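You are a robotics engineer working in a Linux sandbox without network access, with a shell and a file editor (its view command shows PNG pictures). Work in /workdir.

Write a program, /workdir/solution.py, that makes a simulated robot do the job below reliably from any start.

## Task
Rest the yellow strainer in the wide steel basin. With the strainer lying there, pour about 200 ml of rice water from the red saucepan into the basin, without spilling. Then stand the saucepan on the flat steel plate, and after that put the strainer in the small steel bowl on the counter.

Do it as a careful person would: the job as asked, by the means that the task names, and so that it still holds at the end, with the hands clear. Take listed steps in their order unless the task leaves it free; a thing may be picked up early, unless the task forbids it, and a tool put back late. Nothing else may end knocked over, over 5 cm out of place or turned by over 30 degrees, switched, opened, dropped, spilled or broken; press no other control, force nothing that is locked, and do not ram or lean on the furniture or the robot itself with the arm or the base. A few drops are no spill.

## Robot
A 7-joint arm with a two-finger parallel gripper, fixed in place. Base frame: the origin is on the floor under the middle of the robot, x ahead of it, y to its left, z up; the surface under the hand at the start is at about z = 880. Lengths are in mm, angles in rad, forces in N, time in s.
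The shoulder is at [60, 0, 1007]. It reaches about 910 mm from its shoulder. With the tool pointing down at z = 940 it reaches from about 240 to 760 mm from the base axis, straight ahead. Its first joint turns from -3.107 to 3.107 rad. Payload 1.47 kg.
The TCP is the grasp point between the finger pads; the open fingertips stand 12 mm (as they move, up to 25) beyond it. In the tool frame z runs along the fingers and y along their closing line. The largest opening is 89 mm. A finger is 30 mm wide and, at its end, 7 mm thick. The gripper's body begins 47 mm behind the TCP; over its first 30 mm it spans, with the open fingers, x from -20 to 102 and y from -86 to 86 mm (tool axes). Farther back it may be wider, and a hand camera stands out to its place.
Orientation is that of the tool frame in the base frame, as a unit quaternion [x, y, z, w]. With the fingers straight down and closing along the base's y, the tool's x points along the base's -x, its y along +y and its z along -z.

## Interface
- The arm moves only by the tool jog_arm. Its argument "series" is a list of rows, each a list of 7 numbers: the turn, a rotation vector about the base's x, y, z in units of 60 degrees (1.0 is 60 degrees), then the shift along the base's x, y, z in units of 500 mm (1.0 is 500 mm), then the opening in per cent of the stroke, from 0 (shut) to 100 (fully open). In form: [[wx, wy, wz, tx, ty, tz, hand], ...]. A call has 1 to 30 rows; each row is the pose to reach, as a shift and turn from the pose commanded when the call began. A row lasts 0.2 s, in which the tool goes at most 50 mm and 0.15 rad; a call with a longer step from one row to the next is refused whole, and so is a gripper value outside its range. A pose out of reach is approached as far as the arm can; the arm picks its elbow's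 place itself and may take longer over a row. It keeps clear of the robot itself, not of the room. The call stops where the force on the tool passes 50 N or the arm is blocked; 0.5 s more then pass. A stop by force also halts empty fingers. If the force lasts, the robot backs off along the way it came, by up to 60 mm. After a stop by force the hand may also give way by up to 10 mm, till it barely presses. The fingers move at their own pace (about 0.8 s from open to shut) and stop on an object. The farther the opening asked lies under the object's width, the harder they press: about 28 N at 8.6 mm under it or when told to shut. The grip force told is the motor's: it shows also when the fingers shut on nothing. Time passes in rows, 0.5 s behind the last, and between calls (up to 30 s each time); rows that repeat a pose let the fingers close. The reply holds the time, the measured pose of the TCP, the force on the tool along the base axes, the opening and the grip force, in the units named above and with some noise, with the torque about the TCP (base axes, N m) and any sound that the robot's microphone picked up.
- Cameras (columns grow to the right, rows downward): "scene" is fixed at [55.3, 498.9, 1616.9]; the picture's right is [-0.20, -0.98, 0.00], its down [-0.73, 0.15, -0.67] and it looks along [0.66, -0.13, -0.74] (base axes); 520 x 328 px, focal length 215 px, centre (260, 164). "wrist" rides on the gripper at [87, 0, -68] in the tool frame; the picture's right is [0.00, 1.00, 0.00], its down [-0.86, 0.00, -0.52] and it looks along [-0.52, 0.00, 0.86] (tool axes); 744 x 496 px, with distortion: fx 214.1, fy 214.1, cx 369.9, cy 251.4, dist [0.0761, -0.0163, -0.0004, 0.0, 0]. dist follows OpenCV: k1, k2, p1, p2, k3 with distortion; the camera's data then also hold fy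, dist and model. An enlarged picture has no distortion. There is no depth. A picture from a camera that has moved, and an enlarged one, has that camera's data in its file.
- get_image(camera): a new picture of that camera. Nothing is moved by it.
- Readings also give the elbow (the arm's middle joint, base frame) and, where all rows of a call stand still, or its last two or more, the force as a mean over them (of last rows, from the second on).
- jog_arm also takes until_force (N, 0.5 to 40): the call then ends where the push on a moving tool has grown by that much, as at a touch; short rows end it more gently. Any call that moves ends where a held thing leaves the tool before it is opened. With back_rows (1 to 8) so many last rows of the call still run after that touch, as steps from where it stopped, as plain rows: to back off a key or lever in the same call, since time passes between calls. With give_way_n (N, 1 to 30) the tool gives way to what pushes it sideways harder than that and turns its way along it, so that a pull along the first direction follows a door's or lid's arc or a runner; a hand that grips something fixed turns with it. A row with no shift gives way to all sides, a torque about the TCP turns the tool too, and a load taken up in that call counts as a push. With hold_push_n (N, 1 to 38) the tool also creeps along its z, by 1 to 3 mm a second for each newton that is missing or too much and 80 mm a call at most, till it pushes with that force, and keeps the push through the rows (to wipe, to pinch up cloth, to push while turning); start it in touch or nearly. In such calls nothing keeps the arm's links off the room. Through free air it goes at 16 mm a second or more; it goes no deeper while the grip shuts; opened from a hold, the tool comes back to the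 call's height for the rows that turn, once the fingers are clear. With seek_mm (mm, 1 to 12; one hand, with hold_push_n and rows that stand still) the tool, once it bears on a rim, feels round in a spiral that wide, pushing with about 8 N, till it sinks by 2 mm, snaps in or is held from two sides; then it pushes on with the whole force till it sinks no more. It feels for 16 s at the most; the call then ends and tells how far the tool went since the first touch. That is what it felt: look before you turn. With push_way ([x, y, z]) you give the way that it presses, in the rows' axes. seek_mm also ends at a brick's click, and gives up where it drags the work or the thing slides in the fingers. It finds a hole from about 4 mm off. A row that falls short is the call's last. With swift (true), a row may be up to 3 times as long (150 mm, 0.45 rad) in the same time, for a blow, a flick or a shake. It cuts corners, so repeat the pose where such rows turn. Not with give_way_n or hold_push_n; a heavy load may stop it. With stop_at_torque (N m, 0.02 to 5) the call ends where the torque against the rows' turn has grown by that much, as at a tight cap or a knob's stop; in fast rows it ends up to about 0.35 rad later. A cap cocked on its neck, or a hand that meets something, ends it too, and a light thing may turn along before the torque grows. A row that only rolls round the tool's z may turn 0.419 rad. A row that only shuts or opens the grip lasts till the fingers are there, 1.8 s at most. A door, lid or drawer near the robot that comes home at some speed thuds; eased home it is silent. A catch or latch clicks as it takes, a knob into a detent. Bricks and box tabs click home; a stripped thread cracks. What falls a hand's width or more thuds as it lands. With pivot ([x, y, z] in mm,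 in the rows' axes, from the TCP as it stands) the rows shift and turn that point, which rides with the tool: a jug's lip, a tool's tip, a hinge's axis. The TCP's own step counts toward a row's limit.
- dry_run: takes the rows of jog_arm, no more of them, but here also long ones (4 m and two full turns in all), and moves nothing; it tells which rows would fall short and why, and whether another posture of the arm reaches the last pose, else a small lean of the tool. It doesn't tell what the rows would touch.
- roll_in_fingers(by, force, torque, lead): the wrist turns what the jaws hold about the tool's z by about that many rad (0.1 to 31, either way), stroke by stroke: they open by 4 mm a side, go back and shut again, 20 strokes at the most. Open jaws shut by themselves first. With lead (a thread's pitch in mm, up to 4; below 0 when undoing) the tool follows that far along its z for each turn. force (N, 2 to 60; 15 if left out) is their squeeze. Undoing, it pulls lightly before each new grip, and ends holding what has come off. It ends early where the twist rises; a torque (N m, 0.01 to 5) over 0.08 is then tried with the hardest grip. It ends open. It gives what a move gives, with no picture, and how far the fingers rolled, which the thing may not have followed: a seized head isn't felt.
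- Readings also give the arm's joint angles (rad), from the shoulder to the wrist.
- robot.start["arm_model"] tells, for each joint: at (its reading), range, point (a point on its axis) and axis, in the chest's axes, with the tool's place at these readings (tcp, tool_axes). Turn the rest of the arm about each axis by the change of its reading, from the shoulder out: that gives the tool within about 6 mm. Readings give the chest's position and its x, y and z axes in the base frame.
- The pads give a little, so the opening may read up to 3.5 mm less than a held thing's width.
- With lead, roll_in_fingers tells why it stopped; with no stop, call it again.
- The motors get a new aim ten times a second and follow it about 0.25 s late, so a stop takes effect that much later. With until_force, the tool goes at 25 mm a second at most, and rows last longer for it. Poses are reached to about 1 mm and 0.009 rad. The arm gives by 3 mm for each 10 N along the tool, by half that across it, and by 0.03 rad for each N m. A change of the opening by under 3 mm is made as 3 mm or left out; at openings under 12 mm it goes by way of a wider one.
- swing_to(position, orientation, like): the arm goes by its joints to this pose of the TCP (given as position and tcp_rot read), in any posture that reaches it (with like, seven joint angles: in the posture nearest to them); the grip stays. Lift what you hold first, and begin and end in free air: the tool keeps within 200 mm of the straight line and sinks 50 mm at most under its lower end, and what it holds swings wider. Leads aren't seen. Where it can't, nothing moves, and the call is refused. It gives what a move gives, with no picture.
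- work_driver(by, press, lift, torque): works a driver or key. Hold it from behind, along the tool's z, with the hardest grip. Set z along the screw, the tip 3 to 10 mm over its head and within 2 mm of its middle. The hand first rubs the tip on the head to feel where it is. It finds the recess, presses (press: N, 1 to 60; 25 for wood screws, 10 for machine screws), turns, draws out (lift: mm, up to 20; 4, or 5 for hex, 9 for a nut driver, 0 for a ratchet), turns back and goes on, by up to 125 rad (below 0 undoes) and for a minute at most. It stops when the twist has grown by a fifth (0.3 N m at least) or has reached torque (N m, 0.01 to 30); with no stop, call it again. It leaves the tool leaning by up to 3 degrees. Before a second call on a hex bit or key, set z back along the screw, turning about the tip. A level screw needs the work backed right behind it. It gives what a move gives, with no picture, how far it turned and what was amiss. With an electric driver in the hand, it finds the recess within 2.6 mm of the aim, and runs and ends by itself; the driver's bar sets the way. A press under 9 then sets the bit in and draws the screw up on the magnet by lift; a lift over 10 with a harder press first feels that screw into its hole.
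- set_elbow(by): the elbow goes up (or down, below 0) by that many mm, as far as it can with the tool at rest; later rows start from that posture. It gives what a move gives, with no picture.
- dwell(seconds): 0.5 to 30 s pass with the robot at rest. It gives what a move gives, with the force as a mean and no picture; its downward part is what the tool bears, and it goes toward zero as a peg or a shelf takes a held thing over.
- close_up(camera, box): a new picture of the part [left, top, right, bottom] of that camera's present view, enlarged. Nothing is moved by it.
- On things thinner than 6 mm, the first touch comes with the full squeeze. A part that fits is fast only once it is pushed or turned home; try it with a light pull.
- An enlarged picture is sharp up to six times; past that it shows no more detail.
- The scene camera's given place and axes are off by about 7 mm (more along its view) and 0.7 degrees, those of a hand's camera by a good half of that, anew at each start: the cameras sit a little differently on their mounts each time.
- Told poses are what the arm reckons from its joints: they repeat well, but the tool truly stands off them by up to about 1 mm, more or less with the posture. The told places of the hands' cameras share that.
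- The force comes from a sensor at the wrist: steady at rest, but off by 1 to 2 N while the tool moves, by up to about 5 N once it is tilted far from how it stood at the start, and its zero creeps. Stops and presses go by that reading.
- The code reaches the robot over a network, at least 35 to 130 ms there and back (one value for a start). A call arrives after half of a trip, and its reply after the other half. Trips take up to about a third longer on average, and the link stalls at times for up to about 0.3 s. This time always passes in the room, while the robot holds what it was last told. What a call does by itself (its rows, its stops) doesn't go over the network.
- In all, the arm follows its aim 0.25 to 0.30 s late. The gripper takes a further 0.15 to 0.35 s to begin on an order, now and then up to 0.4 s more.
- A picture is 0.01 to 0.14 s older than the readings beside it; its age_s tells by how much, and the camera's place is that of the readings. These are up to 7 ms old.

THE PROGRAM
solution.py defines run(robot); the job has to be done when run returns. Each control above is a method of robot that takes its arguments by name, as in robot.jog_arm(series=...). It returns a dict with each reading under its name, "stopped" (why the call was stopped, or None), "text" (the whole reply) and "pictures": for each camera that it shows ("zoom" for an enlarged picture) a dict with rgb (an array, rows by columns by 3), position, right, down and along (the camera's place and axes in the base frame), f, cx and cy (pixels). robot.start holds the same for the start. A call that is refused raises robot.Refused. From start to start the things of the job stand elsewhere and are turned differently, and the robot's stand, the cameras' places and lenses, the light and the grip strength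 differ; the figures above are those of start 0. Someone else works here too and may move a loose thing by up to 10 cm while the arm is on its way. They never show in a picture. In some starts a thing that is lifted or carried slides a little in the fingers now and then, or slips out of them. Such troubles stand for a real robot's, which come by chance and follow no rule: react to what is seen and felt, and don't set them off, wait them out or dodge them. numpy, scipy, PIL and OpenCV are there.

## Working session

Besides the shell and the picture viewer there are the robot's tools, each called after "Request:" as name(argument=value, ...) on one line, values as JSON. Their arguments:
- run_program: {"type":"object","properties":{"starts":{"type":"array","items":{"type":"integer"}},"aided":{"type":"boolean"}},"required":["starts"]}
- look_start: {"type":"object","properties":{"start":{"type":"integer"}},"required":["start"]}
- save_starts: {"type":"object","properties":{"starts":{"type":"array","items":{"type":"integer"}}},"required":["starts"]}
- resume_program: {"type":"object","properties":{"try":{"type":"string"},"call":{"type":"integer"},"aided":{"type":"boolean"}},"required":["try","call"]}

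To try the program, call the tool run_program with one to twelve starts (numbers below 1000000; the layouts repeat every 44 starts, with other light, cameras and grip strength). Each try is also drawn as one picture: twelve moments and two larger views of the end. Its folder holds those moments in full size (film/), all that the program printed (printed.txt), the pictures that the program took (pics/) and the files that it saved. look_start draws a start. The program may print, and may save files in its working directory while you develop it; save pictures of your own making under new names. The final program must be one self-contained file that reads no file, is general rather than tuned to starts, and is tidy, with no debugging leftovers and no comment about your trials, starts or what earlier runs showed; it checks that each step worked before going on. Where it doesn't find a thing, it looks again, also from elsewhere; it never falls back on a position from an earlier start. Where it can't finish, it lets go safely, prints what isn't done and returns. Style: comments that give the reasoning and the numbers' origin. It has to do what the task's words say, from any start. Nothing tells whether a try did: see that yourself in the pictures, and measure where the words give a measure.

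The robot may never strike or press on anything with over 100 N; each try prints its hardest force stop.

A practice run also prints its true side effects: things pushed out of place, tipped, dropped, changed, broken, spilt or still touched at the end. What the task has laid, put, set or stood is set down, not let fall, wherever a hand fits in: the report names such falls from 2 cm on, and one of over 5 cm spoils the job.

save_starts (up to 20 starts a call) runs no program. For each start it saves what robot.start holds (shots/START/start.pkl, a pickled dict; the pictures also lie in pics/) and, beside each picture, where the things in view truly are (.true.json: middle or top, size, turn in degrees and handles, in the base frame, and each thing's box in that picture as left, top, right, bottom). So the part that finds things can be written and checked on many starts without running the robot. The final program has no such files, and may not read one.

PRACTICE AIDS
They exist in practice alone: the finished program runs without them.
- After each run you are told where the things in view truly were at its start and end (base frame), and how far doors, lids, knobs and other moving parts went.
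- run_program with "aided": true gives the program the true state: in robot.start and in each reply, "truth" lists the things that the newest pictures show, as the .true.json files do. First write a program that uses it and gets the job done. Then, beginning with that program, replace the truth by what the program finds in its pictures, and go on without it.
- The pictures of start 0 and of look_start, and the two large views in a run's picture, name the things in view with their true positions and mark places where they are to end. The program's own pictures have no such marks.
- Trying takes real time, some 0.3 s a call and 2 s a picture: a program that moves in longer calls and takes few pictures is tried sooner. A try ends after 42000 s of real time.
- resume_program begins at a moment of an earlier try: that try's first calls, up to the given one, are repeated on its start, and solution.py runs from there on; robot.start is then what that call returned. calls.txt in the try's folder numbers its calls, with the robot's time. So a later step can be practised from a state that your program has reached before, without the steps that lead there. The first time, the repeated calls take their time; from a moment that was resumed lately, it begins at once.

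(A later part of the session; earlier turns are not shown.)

View /workdir/dev/v.png

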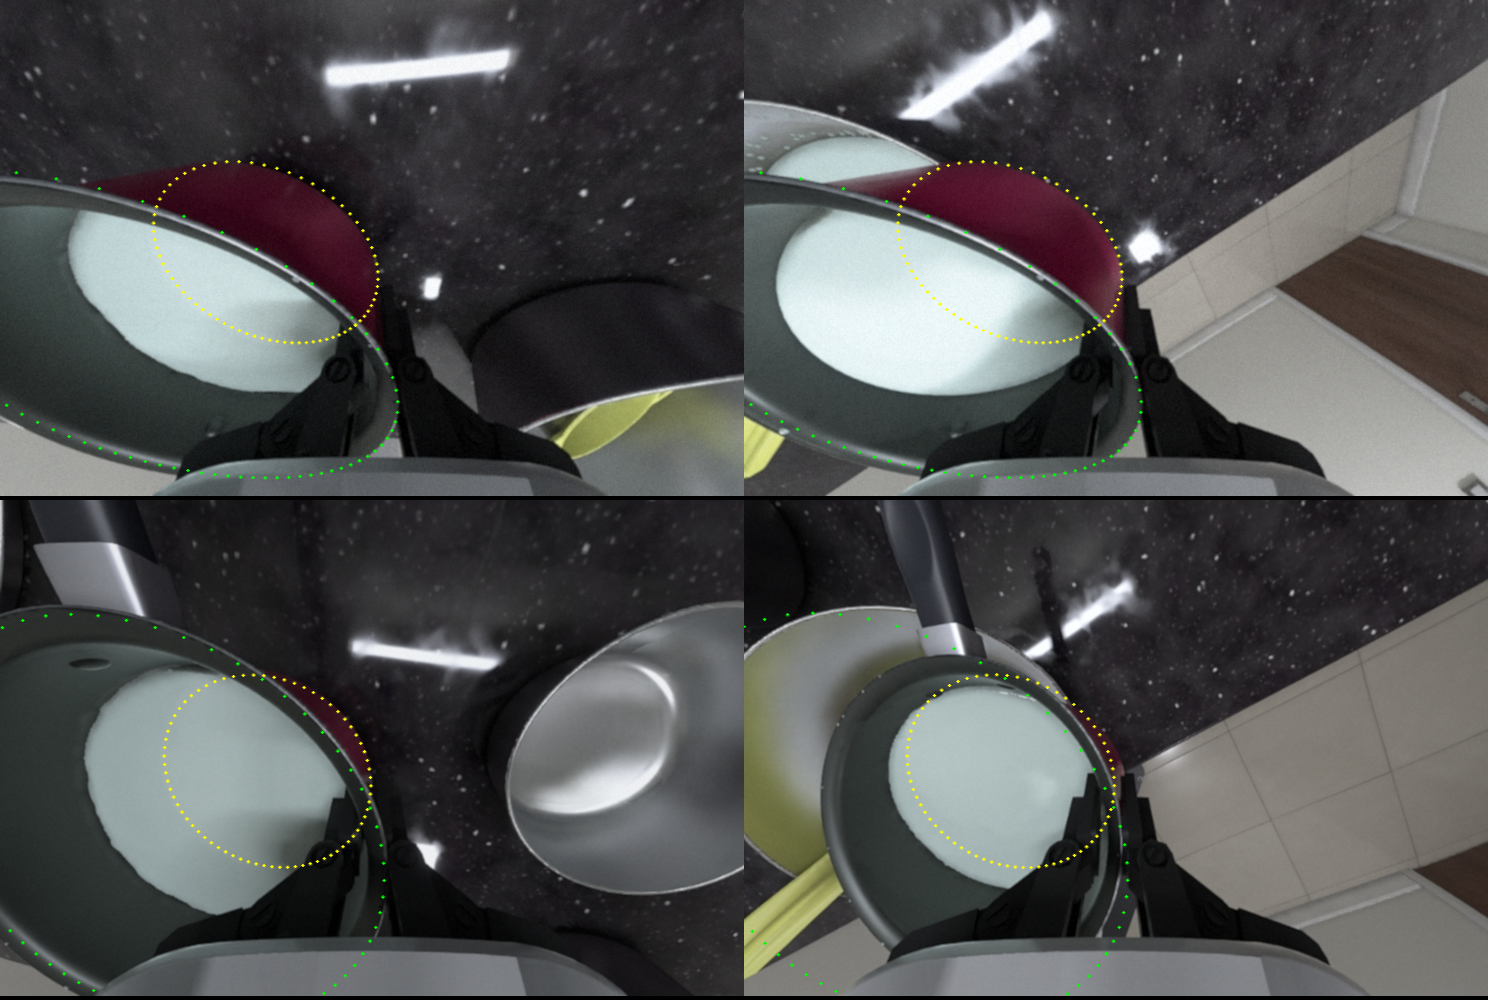

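```bash
cd /workdir && ls -la . src dev runs && wc -l src/*.py; nproc; free -g
```

```text
.:
total 120
drwxr-xr-x  9 agent agent  4096 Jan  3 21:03 .
drwxr-xr-x 22 root  root   4096 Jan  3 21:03 ..
drwxr-xr-x  2 agent agent  4096 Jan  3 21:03 __pycache__
drwxr-xr-x  2 agent agent  4096 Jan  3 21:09 dev
drwxr-xr-x  2 agent agent  4096 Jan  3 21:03 pics
drwxr-xr-x 51 agent agent  4096 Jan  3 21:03 runs
drwxr-xr-x 34 agent agent  4096 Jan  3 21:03 shots
-rw-r--r--  1 agent agent 76535 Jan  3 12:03 solution.py
drwxr-xr-x  2 agent agent  4096 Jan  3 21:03 src
drwxr-xr-x  3 agent agent  4096 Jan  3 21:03 start0

dev:
total 8616
drwxr-xr-x 2 agent agent    4096 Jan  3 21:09 .
drwxr-xr-x 9 agent agent    4096 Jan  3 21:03 ..
-rwxr-xr-x 1 agent agent     332 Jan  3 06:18 build.sh
-rw-r--r-- 1 agent agent    1432 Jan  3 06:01 cal.pkl
-rw-r--r-- 1 agent agent    2153 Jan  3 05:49 collect.py
-rw-r--r-- 1 agent agent     597 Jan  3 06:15 ev.py
-rw-r--r-- 1 agent agent    1456 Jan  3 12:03 exp_flow.py
-rw-r--r-- 1 agent agent     567 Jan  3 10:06 exp_g.py
-rw-r--r-- 1 agent agent    4646 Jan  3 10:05 hook.py
-rw-r--r-- 1 agent agent    2192 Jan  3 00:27 kin.py
-rw-r--r-- 1 agent agent     881 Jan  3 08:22 level.py
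-rw-r--r-- 1 agent agent    1416 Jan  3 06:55 lg.py
-rw-r--r-- 1 agent agent    4689 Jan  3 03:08 lib0.py
-rw-r--r-- 1 agent agent 3531620 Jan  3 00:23 m_scene0.png
-rw-r--r-- 1 agent agent 3176013 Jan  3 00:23 m_wrist0.png
-rw-r--r-- 1 agent agent     602 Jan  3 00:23 mont.py
-rw-r--r-- 1 agent agent     628 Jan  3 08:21 off.py
-rw-r--r-- 1 agent agent    1409 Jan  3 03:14 pour1.py
-rwxr-xr-x 1 agent agent     156 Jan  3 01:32 pr.sh
-rw-r--r-- 1 agent agent    1201 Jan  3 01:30 rect.py
-rw-r--r-- 1 agent agent     470 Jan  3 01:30 t1.py
-rw-r--r-- 1 agent agent     670 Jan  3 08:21 t10.py
-rw-r--r-- 1 agent agent     682 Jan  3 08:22 t11.py
-rw-r--r-- 1 agent agent    1325 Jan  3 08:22 t12.py
-rw-r--r-- 1 agent agent     724 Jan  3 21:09 t13.py
-rw-r--r-- 1 agent agent     637 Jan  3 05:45 t2.py
-rw-r--r-- 1 agent agent    1269 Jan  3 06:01 t3.py
-rw-r--r-- 1 agent agent    1378 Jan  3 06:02 t4.py
-rw-r--r-- 1 agent agent     541 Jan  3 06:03 t5.py
-rw-r--r-- 1 agent agent     685 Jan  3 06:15 t6.py
-rw-r--r-- 1 agent agent     563 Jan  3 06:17 t7.py
-rw-r--r-- 1 agent agent     876 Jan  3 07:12 t8.py
-rw-r--r-- 1 agent agent    1044 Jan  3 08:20 t9.py
-rw-r--r-- 1 agent agent 1964370 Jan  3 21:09 v.png
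-rw-r--r-- 1 agent agent     702 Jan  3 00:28 view.py
-rw-r--r-- 1 agent agent     682 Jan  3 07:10 x_bias.py

runs:
total 204
drwxr-xr-x 51 agent agent 4096 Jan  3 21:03 .
drwxr-xr-x  9 agent agent 4096 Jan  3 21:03 ..
drwxr-xr-x  2 agent agent 4096 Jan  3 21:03 003_start0
drwxr-xr-x  2 agent agent 4096 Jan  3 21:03 004_start17
drwxr-xr-x  2 agent agent 4096 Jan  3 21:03 005_start17
drwxr-xr-x  2 agent agent 4096 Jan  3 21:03 006_start17
drwxr-xr-x  2 agent agent 4096 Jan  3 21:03 007_start17
drwxr-xr-x  2 agent agent 4096 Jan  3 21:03 008_start17
drwxr-xr-x  2 agent agent 4096 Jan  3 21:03 009_start17
drwxr-xr-x  2 agent agent 4096 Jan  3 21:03 010_start17
drwxr-xr-x  2 agent agent 4096 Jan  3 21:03 011_start17
drwxr-xr-x  2 agent agent 4096 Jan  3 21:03 012_start0
drwxr-xr-x  2 agent agent 4096 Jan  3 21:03 012_start10
drwxr-xr-x  2 agent agent 4096 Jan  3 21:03 012_start5
drwxr-xr-x  2 agent agent 4096 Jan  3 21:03 013_start1
drwxr-xr-x  2 agent agent 4096 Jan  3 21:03 013_start11
drwxr-xr-x  2 agent agent 4096 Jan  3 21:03 013_start12
drwxr-xr-x  2 agent agent 4096 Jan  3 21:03 013_start2
drwxr-xr-x  2 agent agent 4096 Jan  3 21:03 013_start23
drwxr-xr-x  2 agent agent 4096 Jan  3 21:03 013_start27
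drwxr-xr-x  2 agent agent 4096 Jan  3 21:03 013_start3
drwxr-xr-x  2 agent agent 4096 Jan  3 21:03 013_start4
drwxr-xr-x  2 agent agent 4096 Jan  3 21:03 013_start6
drwxr-xr-x  2 agent agent 4096 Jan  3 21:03 013_start7
drwxr-xr-x  2 agent agent 4096 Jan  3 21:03 013_start8
drwxr-xr-x  2 agent agent 4096 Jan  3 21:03 013_start9
drwxr-xr-x  2 agent agent 4096 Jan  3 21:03 014_start0
drwxr-xr-x  2 agent agent 4096 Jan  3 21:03 015_start0
drwxr-xr-x  2 agent agent 4096 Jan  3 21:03 015_start17
drwxr-xr-x  2 agent agent 4096 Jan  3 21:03 015_start3
drwxr-xr-x  2 agent agent 4096 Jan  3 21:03 016_start0
drwxr-xr-x  2 agent agent 4096 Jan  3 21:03 016_start17
drwxr-xr-x  2 agent agent 4096 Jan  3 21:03 016_start3
drwxr-xr-x  2 agent agent 4096 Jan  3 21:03 016_start4
drwxr-xr-x  2 agent agent 4096 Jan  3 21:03 017_start0
drwxr-xr-x  2 agent agent 4096 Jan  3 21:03 017_start17
drwxr-xr-x  2 agent agent 4096 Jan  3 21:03 017_start3
drwxr-xr-x  2 agent agent 4096 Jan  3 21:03 018_start0
drwxr-xr-x  2 agent agent 4096 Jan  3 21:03 018_start1
drwxr-xr-x  2 agent agent 4096 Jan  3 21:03 018_start2
drwxr-xr-x  2 agent agent 4096 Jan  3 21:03 018_start3
drwxr-xr-x  2 agent agent 4096 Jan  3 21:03 019_start1
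drwxr-xr-x  2 agent agent 4096 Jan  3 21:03 019_start4
drwxr-xr-x  2 agent agent 4096 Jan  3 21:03 019_start6
drwxr-xr-x  2 agent agent 4096 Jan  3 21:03 019_start7
drwxr-xr-x  2 agent agent 4096 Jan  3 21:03 020_start6
drwxr-xr-x  2 agent agent 4096 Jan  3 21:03 021_start6
drwxr-xr-x  2 agent agent 4096 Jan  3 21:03 022_start0
drwxr-xr-x  2 agent agent 4096 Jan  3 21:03 022_start1
drwxr-xr-x  2 agent agent 4096 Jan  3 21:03 022_start6
drwxr-xr-x  2 agent agent 4096 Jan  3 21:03 022_start7

src:
total 100
drwxr-xr-x 2 agent agent  4096 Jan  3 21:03 .
drwxr-xr-x 9 agent agent  4096 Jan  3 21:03 ..
-rw-r--r-- 1 agent agent  1598 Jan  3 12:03 00_head.py
-rw-r--r-- 1 agent agent  4310 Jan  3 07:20 10_geom.py
-rw-r--r-- 1 agent agent  4412 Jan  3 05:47 20_kin.py
-rw-r--r-- 1 agent agent  4371 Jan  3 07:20 30_arm.py
-rw-r--r-- 1 agent agent 11200 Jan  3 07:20 40_view.py
-rw-r--r-- 1 agent agent 12860 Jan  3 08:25 45_things.py
-rw-r--r-- 1 agent agent  3434 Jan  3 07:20 50_room.py
-rw-r--r-- 1 agent agent  8084 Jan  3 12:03 60_plan.py
-rw-r--r-- 1 agent agent 10190 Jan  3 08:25 65_eyes.py
-rw-r--r-- 1 agent agent  9954 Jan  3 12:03 70_job.py
   46 src/00_head.py
  128 src/10_geom.py
   86 src/20_kin.py
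  106 src/30_arm.py
  221 src/40_view.py
  248 src/45_things.py
   75 src/50_room.py
  162 src/60_plan.py
  191 src/65_eyes.py
  215 src/70_job.py
 1478 total
2
               total        used        free      shared  buff/cache   available
Mem:               3           0           3           0           0           3
Swap:              0           0           0
```

```bash
cd /workdir && cat src/00_head.py src/10_geom.py src/20_kin.py src/30_arm.py
```

```text
import cv2
import numpy as np
from scipy.spatial.transform import Rotation

COUNTER = 880.0
SHOULDER = np.array([60.0, 0.0, 1007.0])
STROKE = 89.0
STRETCHED = 0.40
ARM_RADIUS = 65.0
HAND_POINTS = np.array([[0, 0, 25], [102, 0, -47], [102, 0, -90], [0, 86, -55], [0, -86, -55], [-40, 0, -60], [-45, 0, -150], [45, 0, -150],[0,50,-150],[0,-50,-150]], float)
BRISK = (48.0, 0.14)
from collections import namedtuple
Vessel = namedtuple("Vessel", "name radius height")
BASIN = Vessel("steel basin", 101.7, 78.5)
BOWL = Vessel("steel bowl", 68.5, 53.0)
PLATE = Vessel("steel plate", 106.5, 19.0)
PAN = Vessel("saucepan", 80.5, 75.0)
from scipy.optimize import least_squares, minimize
FLOOR = 4.0
CUP_FOOT, STRAINER_TIP, HANDLE_THICKNESS = 28.0, 152.0, 5.0
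HANDLE_RISE = ([85, 130, 175, 232], [67, 76, 82, 83])
STRAINER = Vessel("strainer", 41.0, 40.0)
LOOP_TIP = 66.0
PAN_OUTSIDE = ([0, 68, 75], [71, 75, 80.5])
PAN_PINCH = [72.0, 0.0, 48.0]
PAN_HANG = np.radians(4)
MAP_LOW, MAP_HIGH, MAP_CELL = (-200, -900), (1100, 1000), 4.0
TRAVEL = 1010.0
LEAST_SLACK = 0.05
GENTLE = (28.0, 0.09)
OPENING = {STRAINER: 48.0, PAN: 33.0}
GRIPPED = {STRAINER: 25.0, PAN: 5.2}
MOVED = 125.0
TRIES = 5
HANDLE_HALF_WIDTH = ([58, 80, 125, 138], [12.4, 11.8, 13.1, 12.9])
PAN_INSIDE = (71.5, 3.0, (76.0, 73.0))
EMPTY_PAN = 3.5
WANTED = 200.0
NEWTON_PER_ML = 0.00981
WEIGHING_TILT = np.radians(14)
ROW = 0.2
USUAL_FILL = 480.0
CREEP = (8.0, 0.05)
STRAINER_PIECES = [((-62, 5), (-38, 11)), ((35, 21), (58, 12)), ((58, 12), (145, 13), (152, 7))]
from itertools import chain
SETTING_DOWN = {STRAINER: (1.5, 22), PAN: (4.0, 11)}
# ---------------------------------------------------------------- frames

X, Y, Z = np.eye(3)
DOWN = np.diag([1.0, -1.0, -1.0, 1.0])      # fingers down, camera side toward +x


class Trouble(Exception):
    """A step did not work; the text says why."""


def shift(v):
    T = np.eye(4)
    T[:3, 3] = v
    return T


def turn(rotvec):
    T = np.eye(4)
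    T[:3, :3] = Rotation.from_rotvec(rotvec).as_matrix()
    return T


def apply(T, points):
    """Points (..., 3) given in the frame T, in T's parent frame; T may be a stack."""
    points = np.asarray(points, float)
    if T.ndim == 2:
        return points @ T[:3, :3].T + T[:3, 3]
    return points @ np.swapaxes(T[..., :3, :3], -1, -2) + T[..., None, :3, 3]


def standing(xy, heading=0.0, z=COUNTER):
    """The frame of an upright thing."""
    return shift([xy[0], xy[1], z]) @ turn(heading * Z)


def heading_of(T):
    return np.arctan2(T[1, 0], T[0, 0])


def tilt_of(T):
    return np.arccos(np.clip(T[2, 2], -1, 1))


def angle_between(A, B):
    return np.arccos(np.clip((np.trace(A[:3, :3].T @ B[:3, :3]) - 1) / 2, -1, 1))


def wrap(angle):
    return (angle + np.pi) % (2 * np.pi) - np.pi


def circle(radius, z=0.0, n=72):
    a = np.arange(n) * 2 * np.pi / n
    return np.stack([radius * np.cos(a), radius * np.sin(a), np.full(n, float(z))], -1)


def segment(a, b, n):
    return np.linspace(np.asarray(a, float), np.asarray(b, float), n)


def polar(point):
    """Azimuth and distance of a point, seen from above the shoulder."""
    dx, dy = point[0] - SHOULDER[0], point[1] - SHOULDER[1]
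    return np.arctan2(dy, dx), np.hypot(dx, dy)


def to_arm_terms(T):
    """Tool poses as (azimuth, radius, z, twist against the azimuth, two leans).

    A straight line in these terms goes round the robot, never winds the last joint
    through its gap, and keeps a level load level.
    """
    dx, dy = T[..., 0, 3] - SHOULDER[0], T[..., 1, 3] - SHOULDER[1]
    azimuth = np.arctan2(dy, dx)
    R = T[..., :3, :3] @ DOWN[:3, :3]
    heading = np.arctan2(R[..., 1, 0] - R[..., 0, 1], R[..., 0, 0] + R[..., 1, 1])
    lean = (Rotation.from_rotvec(-heading[..., None] * Z) * Rotation.from_matrix(R)).as_rotvec()
    return np.stack([azimuth, np.hypot(dx, dy), T[..., 2, 3], wrap(heading - azimuth),
                     lean[..., 0], lean[..., 1]], -1)


def from_arm_terms(terms):
    azimuth, radius, z, twist, lean_x, lean_y = np.moveaxis(terms, -1, 0)
    R = (Rotation.from_rotvec((azimuth + twist)[..., None] * Z)
         * Rotation.from_rotvec(np.stack([lean_x, lean_y, 0 * z], -1))).as_matrix()
    T = np.zeros(z.shape + (4, 4))
    T[..., :3, :3] = R @ DOWN[:3, :3]
    T[..., 0, 3] = SHOULDER[0] + radius * np.cos(azimuth)
    T[..., 1, 3] = SHOULDER[1] + radius * np.sin(azimuth)
    T[..., 2, 3], T[..., 3, 3] = z, 1
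    return T


def line(A, B):
    """The straight way between two poses, as a function of fractions from 0 to 1."""
    rotvec = Rotation.from_matrix(B[:3, :3] @ A[:3, :3].T).as_rotvec()

    def way(fractions):
        T = np.tile(np.eye(4), (len(fractions), 1, 1))
        T[:, :3, :3] = Rotation.from_rotvec(np.outer(fractions, rotvec)).as_matrix() @ A[:3, :3]
        T[:, :3, 3] = A[:3, 3] + np.outer(fractions, B[:3, 3] - A[:3, 3])
        return T
    return way


def arc(A, B):
    """The way round the robot between two poses, as a function of fractions."""
    a, b = to_arm_terms(A), to_arm_terms(B)
    return lambda fractions: from_arm_terms(a + np.outer(fractions, b - a))


def through(knots, places):
    """Poses on the straight ways between the knots; a place of 1.5 is halfway from the second to the third."""
    legs = np.minimum(places.astype(int), len(knots) - 2)
    return np.concatenate([line(knots[i], knots[i + 1])([place - i]) for i, place in zip(legs, places)])


def steps_needed(way, mm, rad):
    """How many even steps keep each one under these sizes."""
    T = way(np.linspace(0, 1, 13))
    length = np.linalg.norm(np.diff(T[:, :3, 3], axis=0), axis=1).max() * 12
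    angle = max(angle_between(A, B) for A, B in zip(T, T[1:])) * 12
    return max(1, int(np.ceil(max(length / mm, angle / rad))))


def sampled(ways, mm=45.0, rad=0.2):
    return np.concatenate([way(np.linspace(0, 1, steps_needed(way, mm, rad) + 1)[1:])
                           for way in ways])
# ---------------------------------------------------------------- the arm's reach

class Kinematics:
    """The arm as robot.start describes it; every method works on stacks of postures."""

    def __init__(self, start):
        model = start["arm_model"]
        chest = np.array(start["chest axes"]).T
        origin = np.array(start["chest position"])
        self.zero = np.array(model["at"])
        self.limits = np.array(model["range"])
        self.limits[3, 0] = STRETCHED
        self.points = np.array(model["point"]) @ chest.T + origin
        axes = np.array(model["axis"]) @ chest.T
        self.axes = axes / np.linalg.norm(axes, axis=1, keepdims=True)
        self.cross = [np.cross(np.eye(3), axis) for axis in self.axes]
        self.tool = shift(chest @ model["tcp"] + origin)
        self.tool[:3, :3] = Rotation.from_matrix(chest @ np.array(model["tool_axes"]).T).as_matrix()

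    def forward(self, q):
        """Tool poses, and a point on and the direction of each joint's axis."""
        T = np.tile(np.eye(4), (len(q), 1, 1))
        points, axes = np.empty((2, len(q), 7, 3))
        for i, K in enumerate(self.cross):
            points[:, i] = T[:, :3, :3] @ self.points[i] + T[:, :3, 3]
            axes[:, i] = T[:, :3, :3] @ self.axes[i]
            angle = (q[:, i] - self.zero[i])[:, None, None]
            T[:, :3, :3] = T[:, :3, :3] @ (np.eye(3) + np.sin(angle) * K + (1 - np.cos(angle)) * K @ K)
            T[:, :3, 3] = points[:, i] - T[:, :3, :3] @ self.points[i]
        return T @ self.tool, points, axes

    def step(self, q, goals, rounds=2):
        """Least joint motion toward the goals, which is how the robot follows rows."""
        for _ in range(rounds):
            T, points, axes = self.forward(q)
            # 300 mm, a link's length, makes shifts and turns comparable.
            move = (goals[:, :3, 3] - T[:, :3, 3]) / 300
            spin = np.cross(T[:, :3, :3], goals[:, :3, :3], axis=1).sum(2) / 2
            J = np.concatenate([np.cross(axes, T[:, None, :3, 3] - points) / 300, axes], 2)
            error = np.concatenate([move, spin], 1)[..., None]
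            change = (J @ np.linalg.solve(np.swapaxes(J, 1, 2) @ J + 1e-3 * np.eye(6), error))[..., 0]
            q = q + change / np.maximum(1, np.abs(change).max(1, keepdims=True) / 0.5)
            q[:, 3] = np.maximum(q[:, 3], STRETCHED + 0.02)
        return q

    def natural(self, goals):
        """Elbow-up postures for these poses, led there from the middle of the reach."""
        terms = to_arm_terms(goals)
        q = np.tile([0.0, 0.0, 0.0, 1.6, 0.0, 1.54, 0.0], (len(goals), 1))
        q[:, 0], q[:, 6] = terms[:, 0], -terms[:, 3]
        begin = to_arm_terms(self.forward(q)[0])
        begin[:, 3] = terms[:, 3]
        for fraction in np.linspace(0, 1, 7)[1:]:
            q = self.step(q, from_arm_terms(begin + fraction * (terms - begin)), 1)
        return self.step(q, goals, 3)

    def trace(self, q, poses):
        """The postures that the arm goes through along these poses, from posture q."""
        postures = [np.array([q], float)]
        for T in poses:
            postures.append(self.step(postures[-1], T[None]))
        return np.concatenate(postures[1:])

    def slack(self, q, goals, load=None):
        """How far the postures are from trouble, in rad; 200 mm of clearance counts as 1.

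        load holds points of a carried thing, in the tool frame.
        """
        T, points, _ = self.forward(q)
        joints = np.minimum(q - self.limits[:, 0], self.limits[:, 1] - q).min(1)
        missed = np.linalg.norm(T[:, :3, 3] - goals[:, :3, 3], axis=1) > 4
        hand = apply(T, HAND_POINTS)
        if load is not None:
            hand = np.concatenate([hand, apply(T, load)], 1)
        column = distance_to_segment(hand, SHOULDER - 400 * Z, SHOULDER)
        upper_arm = distance_to_segment(hand, SHOULDER, points[:, 2, None])
        clear = np.minimum(column, upper_arm).min(1) - ARM_RADIUS
        # Elbow and wrist have to stay above what stands on the counter.
        clear = np.minimum(clear, points[:, 3:6, 2].min(1) - ARM_RADIUS - (COUNTER + 90))
        return np.where(missed, -1.0, np.minimum(joints, clear / 200))


def distance_to_segment(points, a, b):
    along = b - a
    t = np.clip(((points - a) * along).sum(-1) / (along * along).sum(-1), 0, 1)
    return np.linalg.norm(points - a - t[..., None] * along, axis=-1)
# ---------------------------------------------------------------- moving

class Arm:
    """Moves the tool along ways of absolute poses and checks that it got there."""

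    def __init__(self, robot):
        self.robot = robot
        self.kinematics = Kinematics(robot.start)
        self.reply = robot.start
        self.pose = self.measured()             # the commanded pose, which rows refer to
        self.opening = STROKE

    def measured(self):
        T = shift(self.reply["position"])
        T[:3, :3] = Rotation.from_quat(self.reply["tcp_rot"]).as_matrix()
        return T

    @property
    def joints(self):
        return np.array(self.reply["joint angles"])

    @property
    def width(self):
        return self.reply["grip_width"]

    def rows(self, poses):
        turns = Rotation.from_matrix(poses[:, :3, :3] @ self.pose[:3, :3].T).as_rotvec() / (np.pi / 3)
        shifts = (poses[:, :3, 3] - self.pose[:3, 3]) / 500
        return np.c_[turns, shifts, np.full(len(poses), 100 * self.opening / STROKE)].tolist()

    def jog(self, poses, **options):
        """One call. Returns None if it ran through, else why it did not."""
        self.reply = self.robot.jog_arm(series=self.rows(poses), **options)
        reached = self.measured()
        short = (np.linalg.norm(reached[:3, 3] - poses[-1, :3, 3]) > 6
                 or angle_between(reached, poses[-1]) > 0.07)
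        why = self.reply["stopped"] or ("fell short" if short else None)
        self.pose = reached if why else poses[-1].copy()
        return why

    def run(self, poses):
        """One row for each pose, in as many calls as that takes."""
        for i in range(0, len(poses), 30):
            why = self.jog(poses[i:i + 30])
            if why:
                raise Trouble(f"a move ended early ({why})")

    def follow(self, ways, pace=BRISK):
        """Run the ways, each call speeding up and slowing down smoothly."""
        for way in ways:
            # A cosine ramp's fastest row is pi/2 times the mean; a call has 30 rows.
            rows = int(np.ceil(steps_needed(way, *pace) * np.pi / 2))
            calls = int(np.ceil(rows / 30))
            ramp = (1 - np.cos(np.linspace(0, np.pi, int(np.ceil(rows / calls)) + 1)[1:])) / 2
            for i in range(calls):
                self.run(way((i + ramp) / calls))

    def move(self, goal, pace=BRISK):
        self.follow([line(self.pose, goal)], pace)

    def feel(self, goal, force, mm=2.0):
        """Creep toward the goal in rows of that many mm; True if a touch ended it."""
        way = line(self.pose, goal)
        poses = way(np.linspace(0, 1, steps_needed(way, mm, 0.05) + 1)[1:])
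        for i in range(0, len(poses), 30):
            why = self.jog(poses[i:i + 30], until_force=force)
            if why == "fell short":
                raise Trouble("a place is out of reach")
            if why:
                return True
        return False

    def grip(self, opening):
        self.opening = opening
        self.jog(self.pose[None])

    def rest(self, seconds):
        self.reply = self.robot.dwell(seconds=seconds)

    def weigh(self, seconds):
        """Stand still; returns the mean downward force on the tool."""
        self.rest(seconds)
        return -self.reply["mean force"][2]

    def slack_along(self, poses, load=None):
        return self.kinematics.slack(self.kinematics.trace(self.joints, poses), poses, load).min()

    def robot_agrees(self, poses):
        """The robot's own check of a way, which knows its true shape and the camera's pole."""
        keep = np.unique(np.linspace(0, len(poses) - 1, 30).round().astype(int))
        try:
            return "would fall short" not in self.robot.dry_run(series=self.rows(poses[keep]))
        except self.robot.Refused:
            return True                          # too long to be checked in one piece

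    def swing(self, goal):
        """Go to the goal by the joints, into the elbow-up posture."""
        try:
            self.reply = self.robot.swing_to(
                position=goal[:3, 3].tolist(),
                orientation=Rotation.from_matrix(goal[:3, :3]).as_quat().tolist(),
                like=self.kinematics.natural(goal[None])[0].tolist())
        except self.robot.Refused:
            return False
        self.pose = self.measured()
        return not self.reply["stopped"]
```

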